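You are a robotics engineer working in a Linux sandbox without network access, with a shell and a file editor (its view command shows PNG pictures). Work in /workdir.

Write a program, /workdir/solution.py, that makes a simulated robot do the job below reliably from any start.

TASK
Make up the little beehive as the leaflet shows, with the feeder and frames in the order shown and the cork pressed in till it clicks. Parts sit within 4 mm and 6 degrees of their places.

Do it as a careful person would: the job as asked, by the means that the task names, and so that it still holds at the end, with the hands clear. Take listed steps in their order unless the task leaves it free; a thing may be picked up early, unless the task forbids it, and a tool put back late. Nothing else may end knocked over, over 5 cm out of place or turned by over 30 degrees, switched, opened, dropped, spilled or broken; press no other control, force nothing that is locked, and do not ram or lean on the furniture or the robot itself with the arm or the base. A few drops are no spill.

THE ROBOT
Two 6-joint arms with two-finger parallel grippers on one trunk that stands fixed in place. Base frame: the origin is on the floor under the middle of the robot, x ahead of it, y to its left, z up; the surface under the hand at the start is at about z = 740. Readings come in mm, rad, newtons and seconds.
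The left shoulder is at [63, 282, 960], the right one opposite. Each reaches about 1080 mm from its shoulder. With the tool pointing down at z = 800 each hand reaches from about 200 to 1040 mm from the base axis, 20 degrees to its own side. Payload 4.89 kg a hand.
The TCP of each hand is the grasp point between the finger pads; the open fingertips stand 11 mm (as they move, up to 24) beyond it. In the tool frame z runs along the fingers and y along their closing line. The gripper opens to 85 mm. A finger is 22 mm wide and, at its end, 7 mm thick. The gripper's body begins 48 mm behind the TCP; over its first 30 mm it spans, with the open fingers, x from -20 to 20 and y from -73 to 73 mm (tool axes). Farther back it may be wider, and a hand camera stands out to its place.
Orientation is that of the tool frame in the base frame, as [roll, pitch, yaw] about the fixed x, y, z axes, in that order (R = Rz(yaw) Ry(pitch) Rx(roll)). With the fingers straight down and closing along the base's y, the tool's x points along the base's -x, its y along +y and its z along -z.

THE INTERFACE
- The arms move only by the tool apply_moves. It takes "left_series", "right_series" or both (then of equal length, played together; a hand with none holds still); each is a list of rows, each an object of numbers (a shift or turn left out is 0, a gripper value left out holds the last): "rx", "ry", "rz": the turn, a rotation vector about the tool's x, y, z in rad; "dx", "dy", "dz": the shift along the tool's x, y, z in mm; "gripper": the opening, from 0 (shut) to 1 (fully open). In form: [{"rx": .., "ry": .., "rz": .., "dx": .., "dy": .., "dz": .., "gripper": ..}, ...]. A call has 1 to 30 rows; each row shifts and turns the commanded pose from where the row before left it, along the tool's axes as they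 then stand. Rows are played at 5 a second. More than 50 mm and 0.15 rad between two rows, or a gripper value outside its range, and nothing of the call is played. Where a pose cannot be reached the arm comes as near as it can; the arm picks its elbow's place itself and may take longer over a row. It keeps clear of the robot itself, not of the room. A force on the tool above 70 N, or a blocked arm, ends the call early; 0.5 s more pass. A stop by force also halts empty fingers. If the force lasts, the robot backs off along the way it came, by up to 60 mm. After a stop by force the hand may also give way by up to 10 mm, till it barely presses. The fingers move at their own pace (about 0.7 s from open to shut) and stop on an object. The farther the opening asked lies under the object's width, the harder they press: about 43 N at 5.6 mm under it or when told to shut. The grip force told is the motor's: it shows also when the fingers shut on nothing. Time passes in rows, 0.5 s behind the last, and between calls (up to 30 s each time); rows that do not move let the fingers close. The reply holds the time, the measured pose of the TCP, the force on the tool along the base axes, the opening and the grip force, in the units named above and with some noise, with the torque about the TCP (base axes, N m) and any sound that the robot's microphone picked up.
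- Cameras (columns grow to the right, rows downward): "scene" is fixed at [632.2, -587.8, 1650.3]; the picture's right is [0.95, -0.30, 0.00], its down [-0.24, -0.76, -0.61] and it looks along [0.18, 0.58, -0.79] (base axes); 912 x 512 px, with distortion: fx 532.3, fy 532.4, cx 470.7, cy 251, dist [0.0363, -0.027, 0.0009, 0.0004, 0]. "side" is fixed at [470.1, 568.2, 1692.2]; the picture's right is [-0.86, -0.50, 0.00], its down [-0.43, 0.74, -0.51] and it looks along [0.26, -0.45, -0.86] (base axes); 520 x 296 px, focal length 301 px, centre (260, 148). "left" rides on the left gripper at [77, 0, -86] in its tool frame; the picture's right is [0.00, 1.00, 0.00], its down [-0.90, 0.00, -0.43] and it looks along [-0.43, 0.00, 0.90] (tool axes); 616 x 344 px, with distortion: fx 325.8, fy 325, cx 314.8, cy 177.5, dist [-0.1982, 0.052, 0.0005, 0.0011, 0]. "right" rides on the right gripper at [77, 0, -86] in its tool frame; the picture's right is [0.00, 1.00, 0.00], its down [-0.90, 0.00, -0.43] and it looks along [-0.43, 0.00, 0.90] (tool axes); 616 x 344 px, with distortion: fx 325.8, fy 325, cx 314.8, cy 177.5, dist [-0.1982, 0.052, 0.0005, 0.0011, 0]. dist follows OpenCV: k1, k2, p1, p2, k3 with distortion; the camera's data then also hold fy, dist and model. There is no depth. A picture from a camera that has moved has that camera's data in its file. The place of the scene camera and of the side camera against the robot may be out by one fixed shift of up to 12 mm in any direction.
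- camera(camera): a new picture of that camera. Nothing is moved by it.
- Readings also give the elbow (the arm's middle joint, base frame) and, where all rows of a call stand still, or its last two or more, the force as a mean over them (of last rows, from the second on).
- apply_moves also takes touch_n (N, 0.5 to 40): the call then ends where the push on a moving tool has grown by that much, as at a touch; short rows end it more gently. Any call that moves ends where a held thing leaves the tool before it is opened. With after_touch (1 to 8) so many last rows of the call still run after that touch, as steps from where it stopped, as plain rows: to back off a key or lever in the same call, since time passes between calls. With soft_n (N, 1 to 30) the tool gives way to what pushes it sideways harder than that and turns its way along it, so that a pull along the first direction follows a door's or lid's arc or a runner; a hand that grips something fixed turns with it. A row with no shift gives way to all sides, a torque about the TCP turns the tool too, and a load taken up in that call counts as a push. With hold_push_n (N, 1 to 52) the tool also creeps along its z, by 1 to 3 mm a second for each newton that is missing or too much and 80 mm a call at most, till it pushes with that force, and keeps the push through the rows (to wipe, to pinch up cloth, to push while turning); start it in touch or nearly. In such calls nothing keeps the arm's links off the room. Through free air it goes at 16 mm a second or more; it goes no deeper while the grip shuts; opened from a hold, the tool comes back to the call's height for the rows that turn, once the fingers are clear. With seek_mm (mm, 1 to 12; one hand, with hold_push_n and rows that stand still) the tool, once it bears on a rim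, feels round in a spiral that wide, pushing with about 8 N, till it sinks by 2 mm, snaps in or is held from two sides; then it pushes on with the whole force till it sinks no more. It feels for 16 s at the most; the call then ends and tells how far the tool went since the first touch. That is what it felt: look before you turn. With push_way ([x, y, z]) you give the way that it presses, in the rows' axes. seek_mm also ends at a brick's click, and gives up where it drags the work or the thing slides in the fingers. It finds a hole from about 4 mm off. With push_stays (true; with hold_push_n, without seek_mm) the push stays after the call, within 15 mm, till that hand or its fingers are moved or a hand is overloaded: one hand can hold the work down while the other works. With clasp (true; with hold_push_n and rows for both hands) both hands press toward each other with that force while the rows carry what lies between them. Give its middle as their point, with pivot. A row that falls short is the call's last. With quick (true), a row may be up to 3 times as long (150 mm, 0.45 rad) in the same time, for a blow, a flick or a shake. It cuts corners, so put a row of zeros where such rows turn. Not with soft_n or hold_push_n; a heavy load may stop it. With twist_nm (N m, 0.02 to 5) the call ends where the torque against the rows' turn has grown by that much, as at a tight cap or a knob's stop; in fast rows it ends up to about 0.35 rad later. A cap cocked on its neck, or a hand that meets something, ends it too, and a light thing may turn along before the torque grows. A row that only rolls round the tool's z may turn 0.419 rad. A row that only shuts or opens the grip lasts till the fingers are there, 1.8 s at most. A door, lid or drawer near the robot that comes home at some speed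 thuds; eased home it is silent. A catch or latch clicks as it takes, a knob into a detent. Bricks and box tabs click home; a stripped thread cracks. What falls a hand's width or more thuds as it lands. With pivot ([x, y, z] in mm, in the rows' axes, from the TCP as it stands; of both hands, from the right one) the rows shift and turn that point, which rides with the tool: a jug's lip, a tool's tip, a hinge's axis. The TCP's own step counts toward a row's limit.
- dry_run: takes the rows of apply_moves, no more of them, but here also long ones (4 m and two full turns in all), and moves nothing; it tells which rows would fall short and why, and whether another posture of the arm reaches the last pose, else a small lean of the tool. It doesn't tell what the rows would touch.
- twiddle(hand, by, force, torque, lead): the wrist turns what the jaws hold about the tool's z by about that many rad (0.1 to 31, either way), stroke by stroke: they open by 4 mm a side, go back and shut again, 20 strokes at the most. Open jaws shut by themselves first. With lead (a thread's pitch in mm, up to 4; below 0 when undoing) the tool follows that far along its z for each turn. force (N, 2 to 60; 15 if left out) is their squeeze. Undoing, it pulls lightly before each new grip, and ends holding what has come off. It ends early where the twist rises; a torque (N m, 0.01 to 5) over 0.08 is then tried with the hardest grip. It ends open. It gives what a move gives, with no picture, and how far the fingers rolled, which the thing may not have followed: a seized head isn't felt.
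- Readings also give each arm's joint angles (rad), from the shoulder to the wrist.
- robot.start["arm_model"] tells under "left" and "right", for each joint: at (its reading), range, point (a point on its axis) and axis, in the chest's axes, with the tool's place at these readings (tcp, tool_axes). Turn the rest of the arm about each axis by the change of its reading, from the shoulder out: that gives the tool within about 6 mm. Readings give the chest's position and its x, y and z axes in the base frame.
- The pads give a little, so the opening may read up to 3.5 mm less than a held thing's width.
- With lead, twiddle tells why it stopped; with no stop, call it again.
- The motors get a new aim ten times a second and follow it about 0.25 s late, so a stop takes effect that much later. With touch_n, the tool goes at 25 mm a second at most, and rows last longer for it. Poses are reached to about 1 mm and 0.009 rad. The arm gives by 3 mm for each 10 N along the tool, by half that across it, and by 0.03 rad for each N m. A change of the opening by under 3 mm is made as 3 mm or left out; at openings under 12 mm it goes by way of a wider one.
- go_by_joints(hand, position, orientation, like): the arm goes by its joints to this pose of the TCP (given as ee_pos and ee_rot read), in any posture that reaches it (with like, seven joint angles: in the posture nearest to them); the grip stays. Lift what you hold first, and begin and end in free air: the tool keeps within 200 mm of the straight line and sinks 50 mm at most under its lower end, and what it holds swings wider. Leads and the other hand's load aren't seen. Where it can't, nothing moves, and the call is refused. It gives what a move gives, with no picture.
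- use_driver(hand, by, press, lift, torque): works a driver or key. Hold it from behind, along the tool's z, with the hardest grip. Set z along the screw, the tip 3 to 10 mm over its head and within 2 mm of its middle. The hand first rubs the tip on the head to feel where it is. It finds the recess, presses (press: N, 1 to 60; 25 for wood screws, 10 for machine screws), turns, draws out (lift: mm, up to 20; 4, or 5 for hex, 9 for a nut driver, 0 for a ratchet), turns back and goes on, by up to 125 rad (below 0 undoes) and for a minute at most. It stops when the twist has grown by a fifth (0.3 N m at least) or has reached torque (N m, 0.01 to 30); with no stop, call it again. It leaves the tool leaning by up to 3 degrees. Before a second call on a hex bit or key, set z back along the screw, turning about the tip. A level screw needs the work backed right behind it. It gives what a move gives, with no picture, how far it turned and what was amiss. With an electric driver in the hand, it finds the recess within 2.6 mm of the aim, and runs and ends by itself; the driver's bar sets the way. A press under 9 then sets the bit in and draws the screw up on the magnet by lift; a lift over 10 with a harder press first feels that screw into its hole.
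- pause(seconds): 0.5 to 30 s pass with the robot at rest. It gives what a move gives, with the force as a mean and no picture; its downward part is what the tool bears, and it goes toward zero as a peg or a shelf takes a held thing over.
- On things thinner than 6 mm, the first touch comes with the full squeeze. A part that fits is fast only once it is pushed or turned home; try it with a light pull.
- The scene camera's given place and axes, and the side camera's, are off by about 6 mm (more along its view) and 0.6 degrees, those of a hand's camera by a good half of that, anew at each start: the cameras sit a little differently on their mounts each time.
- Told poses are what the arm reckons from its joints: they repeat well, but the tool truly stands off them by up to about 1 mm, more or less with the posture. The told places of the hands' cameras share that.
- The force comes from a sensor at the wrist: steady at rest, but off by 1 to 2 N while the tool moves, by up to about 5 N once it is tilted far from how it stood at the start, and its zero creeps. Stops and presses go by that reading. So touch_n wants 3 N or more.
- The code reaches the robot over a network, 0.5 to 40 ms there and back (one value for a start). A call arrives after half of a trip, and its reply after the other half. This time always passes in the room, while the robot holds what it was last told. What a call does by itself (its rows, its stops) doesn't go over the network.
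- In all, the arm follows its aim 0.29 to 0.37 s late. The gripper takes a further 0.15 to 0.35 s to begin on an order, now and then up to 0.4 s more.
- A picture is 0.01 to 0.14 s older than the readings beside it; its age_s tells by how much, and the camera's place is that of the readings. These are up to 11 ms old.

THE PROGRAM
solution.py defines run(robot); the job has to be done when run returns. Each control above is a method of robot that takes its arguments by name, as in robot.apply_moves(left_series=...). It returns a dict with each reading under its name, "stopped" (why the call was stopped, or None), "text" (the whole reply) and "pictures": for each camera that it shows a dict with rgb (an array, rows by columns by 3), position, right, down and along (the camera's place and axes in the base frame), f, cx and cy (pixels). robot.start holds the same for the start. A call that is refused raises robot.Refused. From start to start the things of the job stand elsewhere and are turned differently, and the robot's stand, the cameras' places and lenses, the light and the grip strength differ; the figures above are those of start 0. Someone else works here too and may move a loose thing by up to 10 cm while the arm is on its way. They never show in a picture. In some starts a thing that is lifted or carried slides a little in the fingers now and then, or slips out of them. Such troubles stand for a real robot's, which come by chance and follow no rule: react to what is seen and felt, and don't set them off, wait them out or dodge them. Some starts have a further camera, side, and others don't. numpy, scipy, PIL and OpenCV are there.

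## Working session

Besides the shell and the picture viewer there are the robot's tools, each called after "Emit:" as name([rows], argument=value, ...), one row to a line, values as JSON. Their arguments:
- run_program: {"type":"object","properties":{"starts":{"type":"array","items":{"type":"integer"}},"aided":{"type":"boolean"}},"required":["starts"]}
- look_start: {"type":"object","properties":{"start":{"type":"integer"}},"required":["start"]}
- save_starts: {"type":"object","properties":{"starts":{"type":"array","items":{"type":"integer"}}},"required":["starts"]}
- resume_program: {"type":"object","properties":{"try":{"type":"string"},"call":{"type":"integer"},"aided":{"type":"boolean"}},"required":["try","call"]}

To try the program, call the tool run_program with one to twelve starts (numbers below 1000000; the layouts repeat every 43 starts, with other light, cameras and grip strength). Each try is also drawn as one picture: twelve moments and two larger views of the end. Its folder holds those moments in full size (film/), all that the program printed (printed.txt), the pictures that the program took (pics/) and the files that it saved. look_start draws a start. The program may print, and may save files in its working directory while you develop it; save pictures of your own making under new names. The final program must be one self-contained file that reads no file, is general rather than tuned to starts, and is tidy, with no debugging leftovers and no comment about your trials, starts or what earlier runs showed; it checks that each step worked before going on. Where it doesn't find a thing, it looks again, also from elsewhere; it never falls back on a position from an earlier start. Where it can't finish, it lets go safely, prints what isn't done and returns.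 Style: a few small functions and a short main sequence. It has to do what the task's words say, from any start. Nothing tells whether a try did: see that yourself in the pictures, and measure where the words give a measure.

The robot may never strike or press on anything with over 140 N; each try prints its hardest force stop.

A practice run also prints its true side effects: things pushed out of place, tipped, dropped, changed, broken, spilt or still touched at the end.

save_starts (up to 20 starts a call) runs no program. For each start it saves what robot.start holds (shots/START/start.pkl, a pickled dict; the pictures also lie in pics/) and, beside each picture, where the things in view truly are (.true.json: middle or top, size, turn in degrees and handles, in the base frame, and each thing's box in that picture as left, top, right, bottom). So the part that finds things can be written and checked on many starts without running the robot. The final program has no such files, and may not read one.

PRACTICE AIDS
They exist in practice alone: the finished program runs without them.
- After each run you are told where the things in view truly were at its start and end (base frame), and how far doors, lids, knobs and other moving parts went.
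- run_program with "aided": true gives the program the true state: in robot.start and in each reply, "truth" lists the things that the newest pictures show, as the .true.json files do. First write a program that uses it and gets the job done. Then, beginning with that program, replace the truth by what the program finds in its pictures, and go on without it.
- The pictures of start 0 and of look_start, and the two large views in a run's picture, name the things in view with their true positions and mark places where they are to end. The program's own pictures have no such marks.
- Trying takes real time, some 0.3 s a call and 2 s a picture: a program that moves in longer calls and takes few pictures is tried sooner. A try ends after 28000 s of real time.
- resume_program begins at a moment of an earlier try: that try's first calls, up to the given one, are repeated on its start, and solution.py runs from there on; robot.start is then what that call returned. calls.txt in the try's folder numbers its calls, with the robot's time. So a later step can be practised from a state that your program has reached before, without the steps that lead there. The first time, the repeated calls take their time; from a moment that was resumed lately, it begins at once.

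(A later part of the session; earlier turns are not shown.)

Emit:
run_program(starts=[132,135,136,138,143,147,174,176], aided=true)

```text
start 132: the program ran to its end; ended at 893 s after 457 calls; force stops 0; side effects: none; picture: runs/032_start132/film.png
truly, at the start (base frame, mm): hive floor middle [599.0, -156.0, 766.0], turned 96.0 degrees; entrance bar middle [755.0, -105.0, 748.0], turned -90.0 degrees; hive body middle [547.0, 120.0, 797.0], turned -90.0 degrees; frame feeder middle [851.0, -206.0, 787.0], turned -2.0 degrees; honey frame middle [740.0, 199.0, 800.0], turned -83.0 degrees; brood frame middle [735.0, 243.0, 800.0], turned -83.0 degrees; brood frame middle [757.0, 69.0, 800.0], turned -83.0 degrees; honey frame middle [746.0, 156.0, 800.0], turned -83.0 degrees; crown board middle [521.0, -448.0, 751.0], turned 75.0 degrees; hive roof middle [761.0, -455.0, 782.0], turned -86.0 degrees; cork stopper middle [801.0, -208.0, 753.0], turned 129.0 degrees; frame holder middle [746.0, 156.0, 793.0], turned -83.0 degrees
truly, at the end (base frame, mm): hive floor middle [599.0, -156.0, 766.0], turned 96.0 degrees; entrance bar middle [658.0, -151.0, 772.0], turned -84.0 degrees; hive body middle [582.0, -157.0, 837.0], turned -84.0 degrees; frame feeder middle [589.0, -232.0, 844.0], turned -84.0 degrees; honey frame middle [585.0, -195.0, 843.0], turned -84.0 degrees; brood frame middle [578.0, -120.0, 843.0], turned 96.0 degrees; brood frame middle [581.0, -158.0, 843.0], turned -84.0 degrees; honey frame middle [574.0, -82.0, 843.0], turned -85.0 degrees; crown board middle [582.0, -158.0, 906.0], turned -84.0 degrees; hive roof middle [582.0, -158.0, 929.0], turned 95.0 degrees; cork stopper middle [582.0, -158.0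, 919.0], turned 44.0 degrees
GOOD worst feeder 1.9 mm, turn 1
built 10 views 102 stucks 0 []

start 135: the program ran to its end; ended at 847 s after 444 calls; force stops 0; side effects: none; picture: runs/032_start135/film.png
truly, at the start (base frame, mm): hive floor middle [662.0, 11.0, 766.0], turned 178.0 degrees; entrance bar middle [889.0, 25.0, 748.0], turned -55.0 degrees; hive body middle [604.0, 341.0, 797.0], turned -90.0 degrees; frame feeder middle [877.0, 237.0, 801.0], turned -80.0 degrees; honey frame middle [862.0, 324.0, 800.0], turned -80.0 degrees; brood frame middle [854.0, 367.0, 800.0], turned -80.0 degrees; brood frame middle [884.0, 194.0, 800.0], turned -80.0 degrees; honey frame middle [869.0, 280.0, 800.0], turned -80.0 degrees; crown board middle [621.0, -282.0, 751.0], turned -89.0 degrees; hive roof middle [847.0, -356.0, 782.0], turned -98.0 degrees; cork stopper middle [806.0, -169.0, 753.0], turned 160.0 degrees; frame holder middle [869.0, 280.0, 793.0], turned -80.0 degrees
truly, at the end (base frame, mm): hive floor middle [662.0, 11.0, 766.0], turned 178.0 degrees; entrance bar middle [665.0, 70.0, 772.0], turned -2.0 degrees; hive body middle [662.0, -5.0, 837.0], turned 178.0 degrees; frame feeder middle [738.0, -9.0, 844.0], turned 177.0 degrees; honey frame middle [700.0, -7.0, 843.0], turned -3.0 degrees; brood frame middle [661.0, -5.0, 843.0], turned 177.0 degrees; brood frame middle [624.0, -3.0, 843.0], turned 178.0 degrees; honey frame middle [586.0, -2.0, 843.0], turned 177.0 degrees; crown board middle [663.0, -6.0, 906.0], turned 177.0 degrees; hive roof middle [663.0, -6.0, 929.0], turned 177.0 degrees; cork stopper middle [663.0, -6.0, 919.0], turned -24.0 degrees
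GOOD worst crown 1.6 mm, turn 1
built 10 views 102 stucks 0 []

start 136: the program ran to its end; ended at 896 s after 469 calls; force stops 0; side effects: none; picture: runs/032_start136/film.png
truly, at the start (base frame, mm): hive floor middle [626.0, -154.0, 766.0], turned 85.0 degrees; entrance bar middle [792.0, -192.0, 748.0], turned 85.0 degrees; hive body middle [618.0, 197.0, 797.0], turned -97.0 degrees; frame feeder middle [887.0, -70.0, 787.0], turned -156.0 degrees; honey frame middle [818.0, 212.0, 800.0], turned -89.0 degrees; brood frame middle [817.0, 256.0, 800.0], turned -89.0 degrees; brood frame middle [820.0, 80.0, 800.0], turned -89.0 degrees; honey frame middle [818.0, 168.0, 800.0], turned -89.0 degrees; crown board middle [659.0, -484.0, 751.0], turned -94.0 degrees; hive roof middle [869.0, -447.0, 782.0], turned -91.0 degrees; cork stopper middle [949.0, 66.0, 753.0], turned -91.0 degrees; frame holder middle [818.0, 168.0, 793.0], turned -89.0 degrees
truly, at the end (base frame, mm): hive floor middle [621.0, -84.0, 766.0], turned 85.0 degrees; entrance bar middle [679.0, -90.0, 772.0], turned 85.0 degrees; hive body middle [603.0, -83.0, 837.0], turned -95.0 degrees; frame feeder middle [596.0, -158.0, 844.0], turned -95.0 degrees; honey frame middle [600.0, -121.0, 843.0], turned -95.0 degrees; brood frame middle [607.0, -46.0, 843.0], turned -95.0 degrees; brood frame middle [603.0, -83.0, 843.0], turned -95.0 degrees; honey frame middle [610.0, -8.0, 843.0], turned -95.0 degrees; crown board middle [603.0, -83.0, 906.0], turned 85.0 degrees; hive roof middle [603.0, -82.0, 929.0], turned -96.0 degrees; cork stopper middle [603.0, -83.0, 919.0], turned -127.0 degrees
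GOOD worst feeder 1.7 mm, turn 1
built 10 views 110 stucks 0 []

start 138: the program ran to its end; ended at 958 s after 490 calls; force stops 0; side effects: none; picture: runs/032_start138/film.png
truly, at the start (base frame, mm): hive floor middle [634.0, 51.0, 766.0], turned -95.0 degrees; entrance bar middle [789.0, 79.0, 748.0], turned -92.0 degrees; hive body middle [590.0, 374.0, 797.0], turned -90.0 degrees; frame feeder middle [859.0, -4.0, 751.0], turned 169.0 degrees; honey frame middle [795.0, 426.0, 800.0], turned -98.0 degrees; brood frame middle [802.0, 470.0, 800.0], turned -98.0 degrees; brood frame middle [777.0, 296.0, 800.0], turned -98.0 degrees; honey frame middle [789.0, 383.0, 800.0], turned -98.0 degrees; crown board middle [580.0, -230.0, 751.0], turned -90.0 degrees; hive roof middle [788.0, -263.0, 782.0], turned -93.0 degrees; cork stopper middle [858.0, 174.0, 753.0], turned -23.0 degrees; frame holder middle [789.0, 383.0, 793.0], turned -98.0 degrees
truly, at the end (base frame, mm): hive floor middle [634.0, 51.0, 766.0], turned -95.0 degrees; entrance bar middle [575.0, 56.0, 772.0], turned -95.0 degrees; hive body middle [650.0, 50.0, 837.0], turned -95.0 degrees; frame feeder middle [656.0, 126.0, 844.0], turned 85.0 degrees; honey frame middle [643.0, -26.0, 843.0], turned -95.0 degrees; brood frame middle [646.0, 13.0, 843.0], turned -95.0 degrees; brood frame middle [650.0, 50.0, 843.0], turned -95.0 degrees; honey frame middle [654.0, 88.0, 843.0], turned -95.0 degrees; crown board middle [652.0, 51.0, 906.0], turned 85.0 degrees; hive roof middle [652.0, 49.0, 929.0], turned 85.0 degrees; cork stopper middle [652.0, 51.0, 919.0], turned 3.0 degrees
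GOOD worst crown 2.0 mm, turn 0
built 10 views 110 stucks 0 []

start 143: the program ran to its end; ended at 957 s after 497 calls; force stops 0; side effects: none; picture: runs/032_start143/film.png
truly, at the start (base frame, mm): hive floor middle [651.0, -132.0, 766.0], turned -82.0 degrees; entrance bar middle [868.0, -68.0, 748.0], turned 138.0 degrees; hive body middle [622.0, 199.0, 797.0], turned -90.0 degrees; frame feeder middle [844.0, 145.0, 801.0], turned -82.0 degrees; honey frame middle [831.0, 232.0, 800.0], turned -82.0 degrees; brood frame middle [825.0, 275.0, 800.0], turned -82.0 degrees; brood frame middle [850.0, 101.0, 800.0], turned -82.0 degrees; honey frame middle [837.0, 188.0, 800.0], turned -82.0 degrees; crown board middle [631.0, -442.0, 751.0], turned -75.0 degrees; hive roof middle [864.0, -432.0, 782.0], turned -92.0 degrees; cork stopper middle [876.0, -195.0, 753.0], turned 104.0 degrees; frame holder middle [837.0, 188.0, 793.0], turned -82.0 degrees
truly, at the end (base frame, mm): hive floor middle [651.0, -132.0, 766.0], turned -82.0 degrees; entrance bar middle [592.0, -140.0, 772.0], turned -82.0 degrees; hive body middle [667.0, -130.0, 837.0], turned -82.0 degrees; frame feeder middle [657.0, -55.0, 844.0], turned 98.0 degrees; honey frame middle [662.0, -93.0, 843.0], turned -82.0 degrees; brood frame middle [666.0, -130.0, 843.0], turned -82.0 degrees; brood frame middle [672.0, -167.0, 843.0], turned -82.0 degrees; honey frame middle [677.0, -205.0, 843.0], turned -82.0 degrees; crown board middle [668.0, -130.0, 906.0], turned -83.0 degrees; hive roof middle [668.0, -130.0, 929.0], turned -82.0 degrees; cork stopper middle [668.0, -130.0, 919.0], turned -39.0 degrees
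GOOD worst brood 1.6 mm, turn 1
built 10 views 115 stucks 0 []

start 147: the program ran to its end; ended at 856 s after 437 calls; force stops 0; side effects: none; picture: runs/032_start147/film.png
truly, at the start (base frame, mm): hive floor middle [550.0, 2.0, 766.0], turned -85.0 degrees; entrance bar middle [844.0, 33.0, 748.0], turned 87.0 degrees; hive body middle [553.0, 347.0, 797.0], turned -91.0 degrees; frame feeder middle [754.0, 259.0, 801.0], turned -94.0 degrees; honey frame middle [761.0, 347.0, 800.0], turned -94.0 degrees; brood frame middle [764.0, 391.0, 800.0], turned -94.0 degrees; brood frame middle [751.0, 215.0, 800.0], turned -94.0 degrees; honey frame middle [757.0, 303.0, 800.0], turned -94.0 degrees; crown board middle [525.0, -309.0, 751.0], turned 77.0 degrees; hive roof middle [747.0, -309.0, 782.0], turned -90.0 degrees; cork stopper middle [781.0, -8.0, 753.0], turned -51.0 degrees; frame holder middle [757.0, 303.0, 793.0], turned -94.0 degrees
truly, at the end (base frame, mm): hive floor middle [550.0, 2.0, 766.0], turned -86.0 degrees; entrance bar middle [490.0, -2.0, 772.0], turned 94.0 degrees; hive body middle [566.0, 4.0, 837.0], turned -86.0 degrees; frame feeder middle [561.0, 80.0, 844.0], turned -86.0 degrees; honey frame middle [563.0, 42.0, 843.0], turned -85.0 degrees; brood frame middle [569.0, -33.0, 843.0], turned -86.0 degrees; brood frame middle [566.0, 4.0, 843.0], turned -85.0 degrees; honey frame middle [573.0, -71.0, 843.0], turned 94.0 degrees; crown board middle [568.0, 6.0, 906.0], turned 95.0 degrees; hive roof middle [568.0, 4.0, 929.0], turned -86.0 degrees; cork stopper middle [568.0, 6.0, 919.0], turned -106.0 degrees
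GOOD worst crown 3.1 mm, turn 1
built 10 views 102 stucks 0 []

start 174: the program ran to its end; ended at 945 s after 481 calls; force stops 0; side effects: none; picture: runs/032_start174/film.png
truly, at the start (base frame, mm): hive floor middle [647.0, -87.0, 766.0], turned -177.0 degrees; entrance bar middle [801.0, -69.0, 748.0], turned -89.0 degrees; hive body middle [597.0, 274.0, 797.0], turned 95.0 degrees; frame feeder middle [878.0, 29.0, 794.0], turned -170.0 degrees; honey frame middle [797.0, 268.0, 800.0], turned -93.0 degrees; brood frame middle [799.0, 312.0, 800.0], turned -93.0 degrees; brood frame middle [790.0, 136.0, 800.0], turned -93.0 degrees; honey frame middle [795.0, 224.0, 800.0], turned -93.0 degrees; crown board middle [586.0, -368.0, 751.0], turned -93.0 degrees; hive roof middle [799.0, -357.0, 782.0], turned -86.0 degrees; cork stopper middle [856.0, -121.0, 753.0], turned 160.0 degrees; frame holder middle [795.0, 224.0, 793.0], turned -93.0 degrees
truly, at the end (base frame, mm): hive floor middle [647.0, -87.0, 766.0], turned -177.0 degrees; entrance bar middle [644.0, -28.0, 772.0], turned -177.0 degrees; hive body middle [647.0, -105.0, 837.0], turned 4.0 degrees; frame feeder middle [724.0, -100.0, 844.0], turned -177.0 degrees; honey frame middle [685.0, -102.0, 843.0], turned 4.0 degrees; brood frame middle [610.0, -107.0, 843.0], turned -176.0 degrees; brood frame middle [647.0, -105.0, 843.0], turned -176.0 degrees; honey frame middle [571.0, -109.0, 843.0], turned 4.0 degrees; crown board middle [648.0, -105.0, 906.0], turned -177.0 degrees; hive roof middle [648.0, -104.0, 929.0], turned -177.0 degrees; cork stopper middle [648.0, -105.0, 919.0], turned 132.0 degrees
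GOOD worst honey 1.6 mm, turn 1
built 10 views 111 stucks 0 []

start 176: the program ran to its end; ended at 851 s after 443 calls; force stops 0; side effects: none; picture: runs/032_start176/film.png
truly, at the start (base frame, mm): hive floor middle [715.0, -69.0, 766.0], turned 5.0 degrees; entrance bar middle [892.0, -58.0, 748.0], turned -83.0 degrees; hive body middle [662.0, 214.0, 797.0], turned 94.0 degrees; frame feeder middle [889.0, 186.0, 801.0], turned -80.0 degrees; honey frame middle [874.0, 273.0, 800.0], turned -80.0 degrees; brood frame middle [867.0, 316.0, 800.0], turned -80.0 degrees; brood frame middle [897.0, 143.0, 800.0], turned -80.0 degrees; honey frame middle [882.0, 230.0, 800.0], turned -80.0 degrees; crown board middle [674.0, -405.0, 751.0], turned -97.0 degrees; hive roof middle [901.0, -394.0, 782.0], turned -87.0 degrees; cork stopper middle [976.0, -82.0, 753.0], turned 127.0 degrees; frame holder middle [882.0, 230.0, 793.0], turned -80.0 degrees
truly, at the end (base frame, mm): hive floor middle [715.0, -69.0, 766.0], turned 5.0 degrees; entrance bar middle [721.0, -129.0, 772.0], turned -175.0 degrees; hive body middle [713.0, -53.0, 837.0], turned 5.0 degrees; frame feeder middle [637.0, -60.0, 844.0], turned -175.0 degrees; honey frame middle [675.0, -57.0, 843.0], turned -175.0 degrees; brood frame middle [713.0, -52.0, 843.0], turned -175.0 degrees; brood frame middle [750.0, -50.0, 843.0], turned -175.0 degrees; honey frame middle [788.0, -46.0, 843.0], turned -175.0 degrees; crown board middle [714.0, -53.0, 906.0], turned -175.0 degrees; hive roof middle [714.0, -53.0, 929.0], turned -175.0 degrees; cork stopper middle [714.0, -53.0, 919.0], turned 101.0 degrees
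GOOD worst bar 1.7 mm, turn 0
built 10 views 104 stucks 0 []
```

```bash
cd /workdir && sed -n '/PICK crown/,$p' runs/032_start147/log.txt | cut -c1-220
```

```text
[313 602s 1347r] PICK crown board left final  cost 0.8 lean 0 hold [ -0.    0.   29.9   0.  180.    0. ] lift [ 0.  0. 56.]
[317 611s 1360r]  refind crown board [75] 0.79 moved 0.6 err[-0.7  0.9  0.5] y0.0 t0.0/0
[319 618s 1369r]  refind crown board [76] 0.7 moved 0.2 err[-0.7  0.8  0.5] y0.0 t0.0/0
[326 630s 1394r]  load [77] 0.78 d [-0.2  0.4  0.  -0.  -0.   0.3] err[-1.2  0.7 -0.5] y-0.1 t0.0/0 w 46.0
[328 635s 1410r]  site [566.   5. 906.] up [ 0. -0.  1.]
[331 640s 1421r]  post True [ 414. -168. 1186.]
[333 640s 1423r]  load [78, 79] 0.83 d [ 0.1 -0.5  0.1  0.  -0.1 -0. ] err[-0.5  0.7  0.1] y0.2 t0.6/0 w 46.0
[333 640s 1424r]  refind hive [78, 79] 0.64 moved 1.2 err[ 1.1  2.  -0.1] y0.6 t0.1/0
[333 640s 1424r]  align [-0.3  0.2 -0. ] err[ 0.8  2.2 -0.1] y0.7 t0.1/0
[336 644s 1436r]  load [80, 81] 0.83 d [ 0.1 -0.   0.  -0.  -0.   0. ] err[-0.8  0.4  0.6] y-0.1 t0.3/0 w 46.0
[336 644s 1437r]  refind hive [80, 81] 0.66 moved 0.5 err[ 1.2  2.  -0.1] y0.6 t0.1/0
[336 644s 1437r]  align [-0.3  0.3  0. ] err[ 0.9  2.4 -0.1] y0.5 t0.1/0
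[340 651s 1456r]   stop left row 7 : touch  [567.3, 6.7, 925.3] [0.6, 0.7, -1.7] 46.0
[340 651s 1456r]  down [-0.3  0.3  0.2  0.1  0.1  0.2]
[357 683s 1519r]  refind hive [82, 83, 84] 0.67 moved 1.0 err[ 0.7  1.4 -0.1] y0.6 t0.1/0
[357 683s 1521r]  align [-0.1 -0.1  0. ] err[ 0.6  1.3 -0.1] y0.6 t0.1/0
[357 683s 1521r] VERIFY crown board True 0.8 [ 0.9 -0.3 -0.  -0.  -0.   0.1] err[-0.9  0.4  0.4] y-0.1 t0.1/0
[357 683s 1521r] ADDED crown board [ -1.9   0.  155.    0.    0.    0.3]
[357 683s 1528r] PICK cork right final  cost 1.1 lean 0 hold [ -0.   -0.   37.9 -46.6 173.9   0. ] lift [ 0.  0. 24.]
[361 700s 1554r]  refind cork [85] 0.79 moved 0.4 err[-0.2  0.9  0.3] y51.1 t0.0/0
[363 707s 1566r]  refind cork [86] 0.79 moved 0.3 err[-0.5  0.8  0.3] y51.2 t0.0/0
[370 717s 1588r]  load [87] 0.71 d [-0.2  0.9 -0.  -0.  -0.  -0.1] err[-0.9  0.6 -0.4] y51.2 t0.1/0 w 31.6
[372 722s 1601r]  site [567.   6. 919.] up [-0.  0.  1.]
[373 722s 1602r]  load [88] 0.69 d [ 0.4 -0.2  0.   0.  -0.  -0.6] err[-0.3  0.3  0.3] y51.3 t0.2/0 w 31.6
[373 722s 1603r]  refind hive [88] 0.66 moved 0.1 err[ 0.5  1.3 -0.1] y0.7 t0.1/0
[375 726s 1609r]  load [89] 0.59 d [-0.1 -0.1  0.   0.  -0.  -0.3] err[-0.4  0.3  0.3] y51.6 t0.2/0 w 31.6
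[375 726s 1610r]  refind hive [89] 0.63 moved 0.4 err[ 0.3  1.1 -0.1] y0.8 t0.1/0
[379 734s 1636r]   stop right row 13 : touch  [566.9, 5.9, 945.2] [-0.1, -0.2, 1.5] 31.6
[379 734s 1636r]  down [ 0.5  0.4  1.4  0.2 -0.1  0.2]
[385 744s 1654r]   stop right row 11 : touch  [567.6, 6.2, 957.7] [-0.1, -0.2, 1.2] 0.0
[386 746s 1662r]    right  HEARD snap [567.5, 6.0, 956.2] [-3.4, -2.4, 19.1] 0.0
[394 757s 1690r]  refind hive [90, 91] 0.72 moved 0.1 err[ 0.4  1.  -0.1] y0.6 t0.1/0
[394 757s 1694r]  align [-0.  -0.1 -0. ] err[ 0.4  1.  -0.1] y0.6 t0.1/0
[394 757s 1694r] VERIFY cork True 0.66 [ 0.1  0.5  0.   0.  -0.   0. ] err[-0.7  0.3  0.2] y50.9 t0.1/0
[394 757s 1694r] ADDED cork [ -2.1   0.4 166.    0.   -0.   30.3]
[394 757s 1695r] PICK roof right final  cost 0.4 lean 0 hold [ -0.    0.   91.3   0.  180.    0. ] lift [ 0.  0. 24.]
[398 769s 1714r]  refind roof [92] 0.71 moved 0.6 err[ 0.1  1.3 -0. ] y0.5 t0.0/0
[400 776s 1725r]  refind roof [93] 0.77 moved 0.2 err[ 0.  1. -0.] y0.5 t0.0/0
[404 782s 1741r]  load [94] 0.86 d [ 0.   0.1 -0.   0.  -0.   0. ] err[-0.2  1.   0.1] y0.4 t0.0/0 w 18.0
[406 789s 1760r]  site [567.   5. 928.] up [ 0. -0.  1.]
[409 794s 1774r]  post True [ 388.  148. 1227.]
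[411 794s 1776r]  load [95, 96] 0.88 d [-0.1  0.1  0.   0.  -0.   0. ] err[-1.1  1.2  0.1] y-0.4 t0.3/0 w 18.0
[411 794s 1779r]  refind hive [95, 96] 0.68 moved 0.4 err[ 0.4  1.2 -0.1] y0.2 t0.1/0
[411 794s 1779r]  align [-0.2 -0.1 -0. ] err[ 0.2  1.1 -0.1] y0.2 t0.1/0
[414 799s 1794r]  load [97, 98] 0.88 d [-0.   0.1 -0.   0.   0.   0.1] err[-0.6  1.1 -0.1] y0.3 t0.2/0 w 18.0
[414 799s 1797r]  refind hive [97, 98] 0.72 moved 0.7 err[ 0.9  1.  -0.1] y0.2 t0.1/0
[414 799s 1797r]  align [-0.  -0.1 -0. ] err[ 0.9  0.9 -0.1] y0.2 t0.1/0
[418 812s 1826r]   stop right row 27 : touch  [568.1, 5.5, 977.7] [-0.9, -0.2, -2.1] 18.0
[418 812s 1826r]  down [ 0.3 -0.4 -0.1  0.1  0.1 -0.1]
[435 845s 1882r]  refind hive [99, 100, 101] 0.67 moved 0.8 err[ 0.1  1.1 -0.1] y0.5 t0.1/0
[435 845s 1884r]  align [0.2 0.1 0. ] err[ 0.3  1.2 -0.1] y0.5 t0.1/0
[435 845s 1884r] VERIFY roof True 0.84 [-0.3 -1.7 -0.  -0.  -0.  -0.4] err[ 0.2  1.2 -0.1] y0.3 t0.1/0
[435 845s 1885r] ADDED roof [ -0.7   1.4 147.    0.    0.   -0.2]
[437 856s 1901r] END
```

```bash
cd /workdir && for d in runs/027_* runs/028_* runs/030_* runs/032_*; do echo $d $(grep -E "VERIFY (crown|roof)" $d/log.txt | sed -E 's/\[[0-9]+ [0-9]+s [0-9]+r\] VERIFY //; s/ +/ /g; s/ y-?[0-9.]+ t.*//' | tr '\n' '|') $(grep -hE "^(GOOD|BAD)" $d/printed.txt); done
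```

```text
runs/027_start137 crown board True 0.84 [ 1.2 -0.3 -0. -0. 0. 0.3] err[-0. 0.3 0.5]|roof False 0.77 [ 0.9 -1.8 0. -0. -0. -0. ] err[-0. 0.2 0. ]|roof True 0.77 [ 0.5 -0. -0. -0. -0. -0.2] err[ 0.2 -0.1 0. ]| GOOD worst crown 2.6 mm, turn 1
runs/027_start140 crown board False 0.83 [ 1.8 -0.3 -0. 0. 0. 0.1] err[ 0. -0.6 0.5]|crown board True 0.83 [ 0.1 -0.4 -0. -0. 0. 0.1] err[ 0.4 -0.2 0.5]|roof False 0.81 [ 2.4 0.2 0. 0. -0. -0.8] err[ 0.4 -0.2 0. ]|roof True 0.8 [ 0.8 0.1 -0. 0. 0. -0. ] err[ 0.7 -0. 0. ]| GOOD worst honey 1.7 mm, turn 0
runs/027_start144 crown board True 0.81 [ 0.8 0.2 -0. 0. 0. -0.2] err[0.9 0.8 0.5]|roof False 0.78 [ 0.8 2.3 -0. 0. -0. -0.3] err[ 1. 0.1 -0.1]|roof True 0.78 [ 0.4 0.3 0. -0. -0. -0.6] err[ 1.1 1.1 -0. ]| GOOD worst crown 2.2 mm, turn 1
runs/027_start145 crown board True 0.85 [-1.4 -0.5 -0. 0. 0. -0.1] err[-0.8 -1.5 0.5]|roof False 0.8 [ 2.5 1.2 0. -0. -0. -0.3] err[-0.1 -1.3 -0. ]|roof True 0.79 [ 0.5 -0.2 0. 0. -0. 0.2] err[-0.8 -1.2 0. ]| GOOD worst crown 2.2 mm, turn 0
runs/027_start148 crown board True 0.85 [-0. 0.5 -0. 0. -0. -0. ] err[-0.8 -1. 0.5]|roof True 0.77 [ 0.7 0.9 -0. -0. 0. 0.1] err[-0.8 -0.6 -0. ]| GOOD worst bar 1.9 mm, turn 1
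runs/027_start149 crown board True 0.86 [ 0.7 0.4 -0. 0. -0. -0.4] err[ 0.2 -0.2 0.4]|roof False 0.83 [ 1.7 1.2 0. -0. -0. -0.2] err[ 0.2 0.4 -0.1]|roof True 0.82 [-0. 0.3 0. 0. 0. 0.1] err[ 0.3 -0. -0.1]| GOOD worst bar 1.3 mm, turn 1
runs/028_start150 crown board True 0.85 [-0.2 -0.2 -0. -0. 0. 0.2] err[ 0.4 -0.2 0.6]|roof False 0.8 [-1.7 0.8 -0. 0. 0. -0.2] err[1.1 0.2 0. ]|roof True 0.81 [ 0.1 0.5 0. -0. 0. 0. ] err[ 0.9 -0.5 0.1]| GOOD worst crown 2.8 mm, turn 0
runs/028_start153 crown board True 0.87 [ 0.5 0.2 -0. -0. -0. -0. ] err[-0.9 -0.5 0.4]|roof False 0.81 [ 2.3 0.1 -0. -0. 0. -0.1] err[-0.5 -0.5 -0.1]|roof True 0.81 [ 0.6 -0.1 -0. -0. -0. -0.1] err[-0.2 0. -0.1]| GOOD worst honey 1.4 mm, turn 0
runs/028_start154 crown board True 0.85 [-0.1 -0.4 -0. -0. -0. 0.2] err[-1.2 0.3 0.3]|roof True 0.81 [ 0.5 -0.4 -0. -0. -0. 0.3] err[-0.8 0.7 -0.2]| GOOD worst brood 1.4 mm, turn 0
runs/028_start157 crown board True 0.86 [ 0.5 0.7 -0. -0. -0. -0.1] err[-0.2 -0. 0.5]|roof True 0.79 [-0.4 1.4 -0. 0. 0. -0.5] err[ 0.6 0.2 -0.1]| GOOD worst roof 1.4 mm, turn 0
runs/028_start158 crown board True 0.83 [ 1.4 -0.2 -0. -0. -0. -0.1] err[-0.1 0.1 0.6]|roof False 0.81 [ 2.1 -0.4 0. -0. -0. -0.1] err[ 0.7 -0.1 0. ]|roof True 0.81 [ 1.8 0.6 0. -0. -0. 0.2] err[0.3 0. 0.1]| GOOD worst brood 1.6 mm, turn 1
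runs/028_start159 crown board True 0.86 [ 1. 0.1 -0. -0. 0. -0.3] err[0.1 0.4 0.4]|roof True 0.8 [-1.2 -1.3 0. -0. 0. -0.4] err[ 0. 0.6 -0. ]| GOOD worst honey 1.7 mm, turn 0
runs/028_start160 crown board True 0.86 [-0.2 -0.8 -0. -0. 0. -0.5] err[0.2 0.3 0.5]| BAD worst roof 369.4 mm, turn 9
runs/028_start161 crown board True 0.79 [ 0.2 0. -0. 0. -0. -0. ] err[0.8 0.2 0.6]|roof True 0.8 [ 0.6 0. -0. 0. 0. -0.5] err[1.7 0.2 0. ]| GOOD worst crown 1.8 mm, turn 1
runs/030_start160 crown board True 0.87 [ 0.2 1.3 -0. 0. -0. -0.3] err[-0.2 -0.1 0.5]|roof False 0.83 [ 0.3 2.3 0. 0. 0. -0.4] err[ 0.5 -0.2 -0.1]|roof True 0.82 [ 0.8 0. 0. 0. 0. -0.1] err[ 0.2 0.3 -0.1]| GOOD worst bar 1.8 mm, turn 0
runs/030_start162 crown board True 0.87 [-0.5 -1.1 -0. -0. -0. -0.2] err[ 0.2 -0.5 0.6]|roof False 0.8 [ 2.1 1.7 -0. 0. 0. -0.7] err[ 0.5 -0.1 0. ]|roof True 0.8 [-0.4 -0.4 0. 0. 0. 0.1] err[ 0.5 -0.3 0. ]| GOOD worst honey 1.7 mm, turn 1
runs/030_start163 crown board True 0.88 [ 1.1 -0.1 0. 0. 0. 0.1] err[-0.6 0.7 0.6]|roof True 0.85 [-1.6 -0. 0. 0. -0. 0. ] err[0.5 0.8 0.1]| GOOD worst roof 2.4 mm, turn 0
runs/030_start168 crown board True 0.88 [-0.1 -0. -0. -0. -0. -0. ] err[-0.6 0.2 0.5]|roof True 0.83 [ 0.5 -0.8 0. -0. -0. 0. ] err[-0.2 -0.5 0. ]| GOOD worst bar 1.5 mm, turn 0
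runs/030_start169 crown board True 0.88 [ 0.1 -0.7 -0. -0. -0. -0.2] err[-1.2 -0.1 0.5]|roof False 0.85 [ 1.1 -1.5 0. 0. -0. -0.3] err[-0.8 -0.3 -0. ]|roof True 0.85 [ 0.9 -0.5 -0. -0. -0. -0.2] err[-0.8 -0.1 -0. ]| GOOD worst feeder 1.9 mm, turn 1
runs/030_start171 crown board True 0.87 [ 0.3 0.1 -0. 0. -0. -0.2] err[-0.8 0.4 0.4]|roof True 0.78 [-1.1 -0. 0. -0. -0. -0.4] err[ 0.1 0.1 -0. ]| GOOD worst roof 2.7 mm, turn 0
runs/032_start132 crown board True 0.85 [ 0.7 0.1 -0. 0. -0. -0.1] err[-0.4 1.1 0.4]|roof True 0.8 [ 0.4 0.1 0. 0. 0. -0.6] err[-0.2 1.6 -0.1]| GOOD worst feeder 1.9 mm, turn 1
runs/032_start135 crown board True 0.72 [ 0.4 -0.8 -0. -0. -0. -0.1] err[-0.3 0.4 0.3]|roof True 0.65 [ 1.4 -1.1 -0. -0. -0. -0.2] err[ 1. 0.3 -0.2]| GOOD worst crown 1.6 mm, turn 1
runs/032_start136 crown board True 0.85 [-0. -0.5 -0. 0. -0. 0.1] err[-1.6 -0.1 0.4]|roof True 0.84 [ 0.6 -0.1 -0. 0. -0. -0. ] err[-1.1 -0.4 -0.1]| GOOD worst feeder 1.7 mm, turn 1
runs/032_start138 crown board True 0.84 [-1.6 0.4 -0. 0. -0. 0.2] err[-1.7 0.6 0.5]|roof True 0.79 [ 0.7 1.4 -0. -0. -0. 0.2] err[-1.2 1.4 -0. ]| GOOD worst crown 2.0 mm, turn 0
runs/032_start143 crown board False 0.84 [-2.2 0.1 0. -0. 0. -0.5] err[0.8 0.7 0.5]|crown board True 0.85 [-0.4 -0.6 0. -0. 0. -0.6] err[1.3 0.4 0.5]|roof True 0.82 [-0.6 -0.7 0. 0. 0. -0.5] err[1. 0.7 0. ]| GOOD worst brood 1.6 mm, turn 1
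runs/032_start147 crown board True 0.8 [ 0.9 -0.3 -0. -0. -0. 0.1] err[-0.9 0.4 0.4]|roof True 0.84 [-0.3 -1.7 -0. -0. -0. -0.4] err[ 0.2 1.2 -0.1]| GOOD worst crown 3.1 mm, turn 1
runs/032_start174 crown board True 0.83 [-0.3 -1. -0. -0. 0. -0.1] err[ 0.2 -0.5 0.4]|roof False 0.81 [ 2.3 -0.9 -0. -0. -0. -0.3] err[ 0.1 -0. -0.1]|roof True 0.81 [ 0.2 -0.3 -0. -0. 0. -0.1] err[-0.2 -0.6 -0.1]| GOOD worst honey 1.6 mm, turn 1
runs/032_start176 crown board True 0.86 [ 0.2 -0.5 -0. 0. -0. -0.1] err[-0.7 0.3 0.5]|roof True 0.8 [ 0.8 -0.2 -0. 0. 0. -0.3] err[-0.3 0.1 -0. ]| GOOD worst bar 1.7 mm, turn 0
```

```bash
cd /workdir && sed -i 's/^_DROP = .*/_DROP = ["crown board", "cork", "roof", "entrance bar"]/' src/z_drop.py && python build.py debug drop
```

```text
(no output)
```

Emit:
run_program(starts=[177,178,179,180], aided=true)

```text
start 177: the program ran to its end; ended at 2523 s after 1335 calls; force stops 0; side effects: none; picture: runs/033_start177/film.png
truly, at the start (base frame, mm): hive floor middle [695.0, -19.0, 766.0], turned -93.0 degrees; entrance bar middle [865.0, -2.0, 748.0], turned -84.0 degrees; hive body middle [640.0, 347.0, 797.0], turned -71.0 degrees; frame feeder middle [928.0, -18.0, 751.0], turned 2.0 degrees; honey frame middle [864.0, 325.0, 800.0], turned -90.0 degrees; brood frame middle [864.0, 369.0, 800.0], turned -90.0 degrees; brood frame middle [864.0, 193.0, 800.0], turned -90.0 degrees; honey frame middle [864.0, 281.0, 800.0], turned -90.0 degrees; crown board middle [610.0, -365.0, 751.0], turned -93.0 degrees; hive roof middle [836.0, -356.0, 782.0], turned -90.0 degrees; cork stopper middle [900.0, -156.0, 753.0], turned -103.0 degrees
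truly, at the end (base frame, mm): hive floor middle [695.0, -19.0, 766.0], turned -93.0 degrees; entrance bar middle [637.0, -15.0, 772.0], turned 86.0 degrees; hive body middle [712.0, -19.0, 837.0], turned -93.0 degrees; frame feeder middle [716.0, 57.0, 844.0], turned -94.0 degrees; honey frame middle [714.0, 19.0, 843.0], turned -93.0 degrees; brood frame middle [709.0, -56.0, 843.0], turned -93.0 degrees; brood frame middle [712.0, -19.0, 843.0], turned -93.0 degrees; honey frame middle [707.0, -95.0, 843.0], turned 87.0 degrees; crown board middle [711.0, -19.0, 906.0], turned -94.0 degrees; hive roof middle [712.0, -19.0, 929.0], turned -93.0 degrees; cork stopper middle [711.0, -19.0, 919.0], turned -59.0 degrees
GOOD worst brood 2.0 mm, turn 1
built 10 views 312 stucks 7 ['was stopped on its way', 'was stopped on its way', 'was stopped on its way', ' not where it had been', 'oof did not come along']

start 178: the program ran to its end; ended at 2067 s after 1068 calls; force stops 0; side effects: none; picture: runs/033_start178/film.png
truly, at the start (base frame, mm): hive floor middle [662.0, 11.0, 766.0], turned 178.0 degrees; entrance bar middle [889.0, 25.0, 748.0], turned -55.0 degrees; hive body middle [604.0, 341.0, 797.0], turned -90.0 degrees; frame feeder middle [877.0, 237.0, 801.0], turned -80.0 degrees; honey frame middle [862.0, 324.0, 800.0], turned -80.0 degrees; brood frame middle [854.0, 367.0, 800.0], turned -80.0 degrees; brood frame middle [884.0, 194.0, 800.0], turned -80.0 degrees; honey frame middle [869.0, 280.0, 800.0], turned -80.0 degrees; crown board middle [621.0, -282.0, 751.0], turned -89.0 degrees; hive roof middle [847.0, -356.0, 782.0], turned -98.0 degrees; cork stopper middle [806.0, -169.0, 753.0], turned 160.0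 degrees; frame holder middle [869.0, 280.0, 793.0], turned -80.0 degrees
truly, at the end (base frame, mm): hive floor middle [698.0, -26.0, 766.0], turned 177.0 degrees; entrance bar middle [701.0, 33.0, 772.0], turned -3.0 degrees; hive body middle [697.0, -42.0, 837.0], turned 177.0 degrees; frame feeder middle [773.0, -46.0, 844.0], turned 177.0 degrees; honey frame middle [735.0, -44.0, 843.0], turned 177.0 degrees; brood frame middle [697.0, -43.0, 843.0], turned 177.0 degrees; brood frame middle [660.0, -41.0, 843.0], turned -3.0 degrees; honey frame middle [621.0, -38.0, 843.0], turned 177.0 degrees; crown board middle [698.0, -41.0, 906.0], turned -3.0 degrees; hive roof middle [697.0, -42.0, 929.0], turned -3.0 degrees; cork stopper middle [698.0, -41.0, 919.0], turned -4.0 degrees
GOOD worst crown 1.9 mm, turn 0
built 10 views 235 stucks 4 ['was stopped on its way', 'was stopped on its way', 'was stopped on its way', 'was stopped on its way']

start 179: the program ran to its end; ended at 1788 s after 1002 calls; force stops 0; side effects: none; picture: runs/033_start179/film.png
truly, at the start (base frame, mm): hive floor middle [626.0, -154.0, 766.0], turned 85.0 degrees; entrance bar middle [792.0, -192.0, 748.0], turned 85.0 degrees; hive body middle [618.0, 197.0, 797.0], turned -97.0 degrees; frame feeder middle [887.0, -70.0, 787.0], turned -156.0 degrees; honey frame middle [818.0, 212.0, 800.0], turned -89.0 degrees; brood frame middle [817.0, 256.0, 800.0], turned -89.0 degrees; brood frame middle [820.0, 80.0, 800.0], turned -89.0 degrees; honey frame middle [818.0, 168.0, 800.0], turned -89.0 degrees; crown board middle [659.0, -484.0, 751.0], turned -94.0 degrees; hive roof middle [869.0, -447.0, 782.0], turned -91.0 degrees; cork stopper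 middle [949.0, 66.0, 753.0], turned -91.0 degrees; frame holder middle [818.0, 168.0, 793.0], turned -89.0 degrees
truly, at the end (base frame, mm): hive floor middle [626.0, -153.0, 766.0], turned 85.0 degrees; entrance bar middle [685.0, -158.0, 772.0], turned -94.0 degrees; hive body middle [609.0, -151.0, 837.0], turned -95.0 degrees; frame feeder middle [602.0, -228.0, 844.0], turned -95.0 degrees; honey frame middle [606.0, -189.0, 843.0], turned -94.0 degrees; brood frame middle [611.0, -114.0, 843.0], turned -95.0 degrees; brood frame middle [608.0, -152.0, 843.0], turned -95.0 degrees; honey frame middle [615.0, -76.0, 843.0], turned -95.0 degrees; crown board middle [609.0, -151.0, 906.0], turned -95.0 degrees; hive roof middle [609.0, -151.0, 929.0], turned 85.0 degrees; cork stopper middle [955.0, 86.0, 755.0], turned -71.0 degrees
gave up cork
BAD worst cork 450.4 mm, turn 1
built 9 views 239 stucks 10 ['was stopped on its way', 'was stopped on its way', 'was stopped on its way', 'o way to take the cork', 'o way to take the cork']

start 180: the program ran to its end; ended at 1579 s after 863 calls; force stops 0; side effects: none; picture: runs/033_start180/film.png
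truly, at the start (base frame, mm): hive floor middle [620.0, -50.0, 766.0], turned 16.0 degrees; entrance bar middle [796.0, -48.0, 748.0], turned -94.0 degrees; hive body middle [590.0, 330.0, 797.0], turned 70.0 degrees; frame feeder middle [830.0, 215.0, 801.0], turned -84.0 degrees; honey frame middle [820.0, 302.0, 800.0], turned -84.0 degrees; brood frame middle [816.0, 346.0, 800.0], turned -84.0 degrees; brood frame middle [834.0, 171.0, 800.0], turned -84.0 degrees; honey frame middle [825.0, 259.0, 800.0], turned -84.0 degrees; crown board middle [561.0, -355.0, 751.0], turned -96.0 degrees; hive roof middle [815.0, -382.0, 782.0], turned -87.0 degrees; cork stopper middle [876.0, -177.0, 753.0], turned -111.0 degrees; frame holder middle [825.0, 259.0, 793.0], turned -84.0 degrees
truly, at the end (base frame, mm): hive floor middle [620.0, -50.0, 766.0], turned 16.0 degrees; entrance bar middle [636.0, -106.0, 772.0], turned 16.0 degrees; hive body middle [616.0, -33.0, 837.0], turned 16.0 degrees; frame feeder middle [543.0, -54.0, 844.0], turned 16.0 degrees; honey frame middle [579.0, -43.0, 843.0], turned 16.0 degrees; brood frame middle [652.0, -24.0, 843.0], turned 16.0 degrees; brood frame middle [616.0, -33.0, 843.0], turned -164.0 degrees; honey frame middle [689.0, -13.0, 843.0], turned -165.0 degrees; crown board middle [618.0, -34.0, 906.0], turned 15.0 degrees; hive roof middle [616.0, -33.0, 929.0], turned 15.0 degrees; cork stopper middle [618.0, -34.0, 919.0], turned -155.0 degrees
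GOOD worst crown 2.6 mm, turn 1
built 10 views 207 stucks 5 ['was stopped on its way', 'n board had been moved', 'was stopped on its way', 'was stopped on its way', 'was stopped on its way']
```

```bash
cd /workdir && grep -E "PICK|STUCK|VERIFY|INJECT|HUNT|hunted|inspect|DRY|left the tool|HEARD|GAVE" runs/033_start179/log.txt | sed -n '/PICK crown/,$p' | cut -c1-230 | head -60
```

```text
[484 903s 1811r] PICK crown board right final  cost 0.7 lean 0 hold [ -0.    0.   29.9   0.  180.    0. ] lift [ 0.  0. 24.]
[498 931s 1866r]    right  HEARD thud [641.5, -381.6, 950.2] [0.0, 0.3, 0.2] 55.6
[498 931s 1866r] INJECT crown board 19 42 [ 641. -380.  931.]
[500 932s 1868r] STUCK the arm was stopped on its way score 0.67 in ['seat', 'hover', 'carry', 'travel']
[528 963s 1931r] HUNT crown board [ 641. -380.  943.] views from 122
[559 1032s 2056r]  inspect crown board [128, 129, 130] 0.89 err[-0.8  0.6  0.7] y0.2 t11.2/11 up [0.18 0.08 0.98]
[559 1032s 2056r]  hunted crown board [ 641. -408.  779.] err[-0.8  0.6  0.7] y0.2 t11.2/11
[559 1032s 2056r] PICK crown board right aside  cost 4.2 lean 11 hold [ -0.    0.   29.9 180.    0.    0. ] lift [  0.   0. 120.]
[603 1126s 2235r]  inspect crown board [136, 137, 138] 0.85 err[-0.5  0.6  0.5] y0.3 t0.0/0 up [0. 0. 1.]
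[605 1132s 2243r] PICK crown board left final  cost 0.7 lean 0 hold [ -0.    0.   29.9   0.  180.    0. ] lift [ 0.  0. 24.]
[648 1206s 2384r] VERIFY crown board True 0.86 [ 0.3 -0.2 -0.  -0.   0.   0.1] err[-0.5  0.5  0.4] y0.2 t0.0/0
[650 1216s 2396r] PICK cork left final  cost 2.4 lean 12 hold [ -4.    0.   39.7   0.  168.    0. ] lift [ 0.  0. 24.]
[664 1243s 2437r] INJECT cork 5 30 [941.  69. 858.]
[666 1244s 2439r] STUCK the arm was stopped on its way score 0 in ['seat', 'hover', 'carry', 'travel']
[694 1277s 2494r] HUNT cork [941.  69. 870.] views from 160
[733 1369s 2661r]  inspect cork [166, 167, 168] 0.66 err[-0.2  0.4  1.3] y66.8 t66.0/68 up [-0.51 -0.76  0.41]
[733 1369s 2661r]  hunted cork [955.  86. 756.] err[-0.2  0.4  1.3] y66.8 t66.0/68
[733 1369s 2664r] STUCK there was no way to take the cork score 0.66 in ['do_step', 'do_step', 'advance', 'choose_job']
[764 1410s 2738r] STUCK there was no way to take the cork score 0.82 in ['do_step', 'do_step', 'advance', 'choose_job']
[792 1445s 2798r] STUCK there was no way to take the cork score 0.83 in ['do_step', 'do_step', 'advance', 'choose_job']
[820 1480s 2858r] STUCK there was no way to take the cork score 0.82 in ['do_step', 'do_step', 'advance', 'choose_job']
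[849 1516s 2918r] STUCK there was no way to take the cork score 0.82 in ['do_step', 'do_step', 'advance', 'choose_job']
[877 1550s 2977r] STUCK there was no way to take the cork score 0.84 in ['do_step', 'do_step', 'advance', 'choose_job']
[877 1550s 2977r] GAVE UP cork ABORT
[879 1559s 2991r] PICK roof right final  cost 0.4 lean 0 hold [ -0.    0.   91.3   0.  180.    0. ] lift [ 0.  0. 24.]
[893 1587s 3049r] INJECT roof 17 28 [ 749. -313.  984.]
[895 1589s 3051r] STUCK the arm was stopped on its way score 0.92 in ['seat', 'hover', 'carry', 'travel']
[923 1619s 3103r] HUNT roof [ 749. -313.  996.] views from 220
[952 1682s 3217r]  inspect roof [226, 227, 228] 0.83 err[-0.9  0.6  0.6] y-0.2 t5.7/6 up [0.03 0.09 0.99]
[952 1682s 3217r]  hunted roof [ 787. -355.  795.] err[-0.9  0.6  0.6] y-0.2 t5.7/6
[952 1682s 3218r] PICK roof right final  cost 0.4 lean 6 hold [ -0.    0.   91.3 180.    0.    0. ] lift [  0.   0. 152.]
[1000 1778s 3399r] VERIFY roof True 0.79 [ 0.1  0.9  0.  -0.  -0.  -0.2] err[ 0.1  0.1 -0.1] y-0.2 t0.0/0
```

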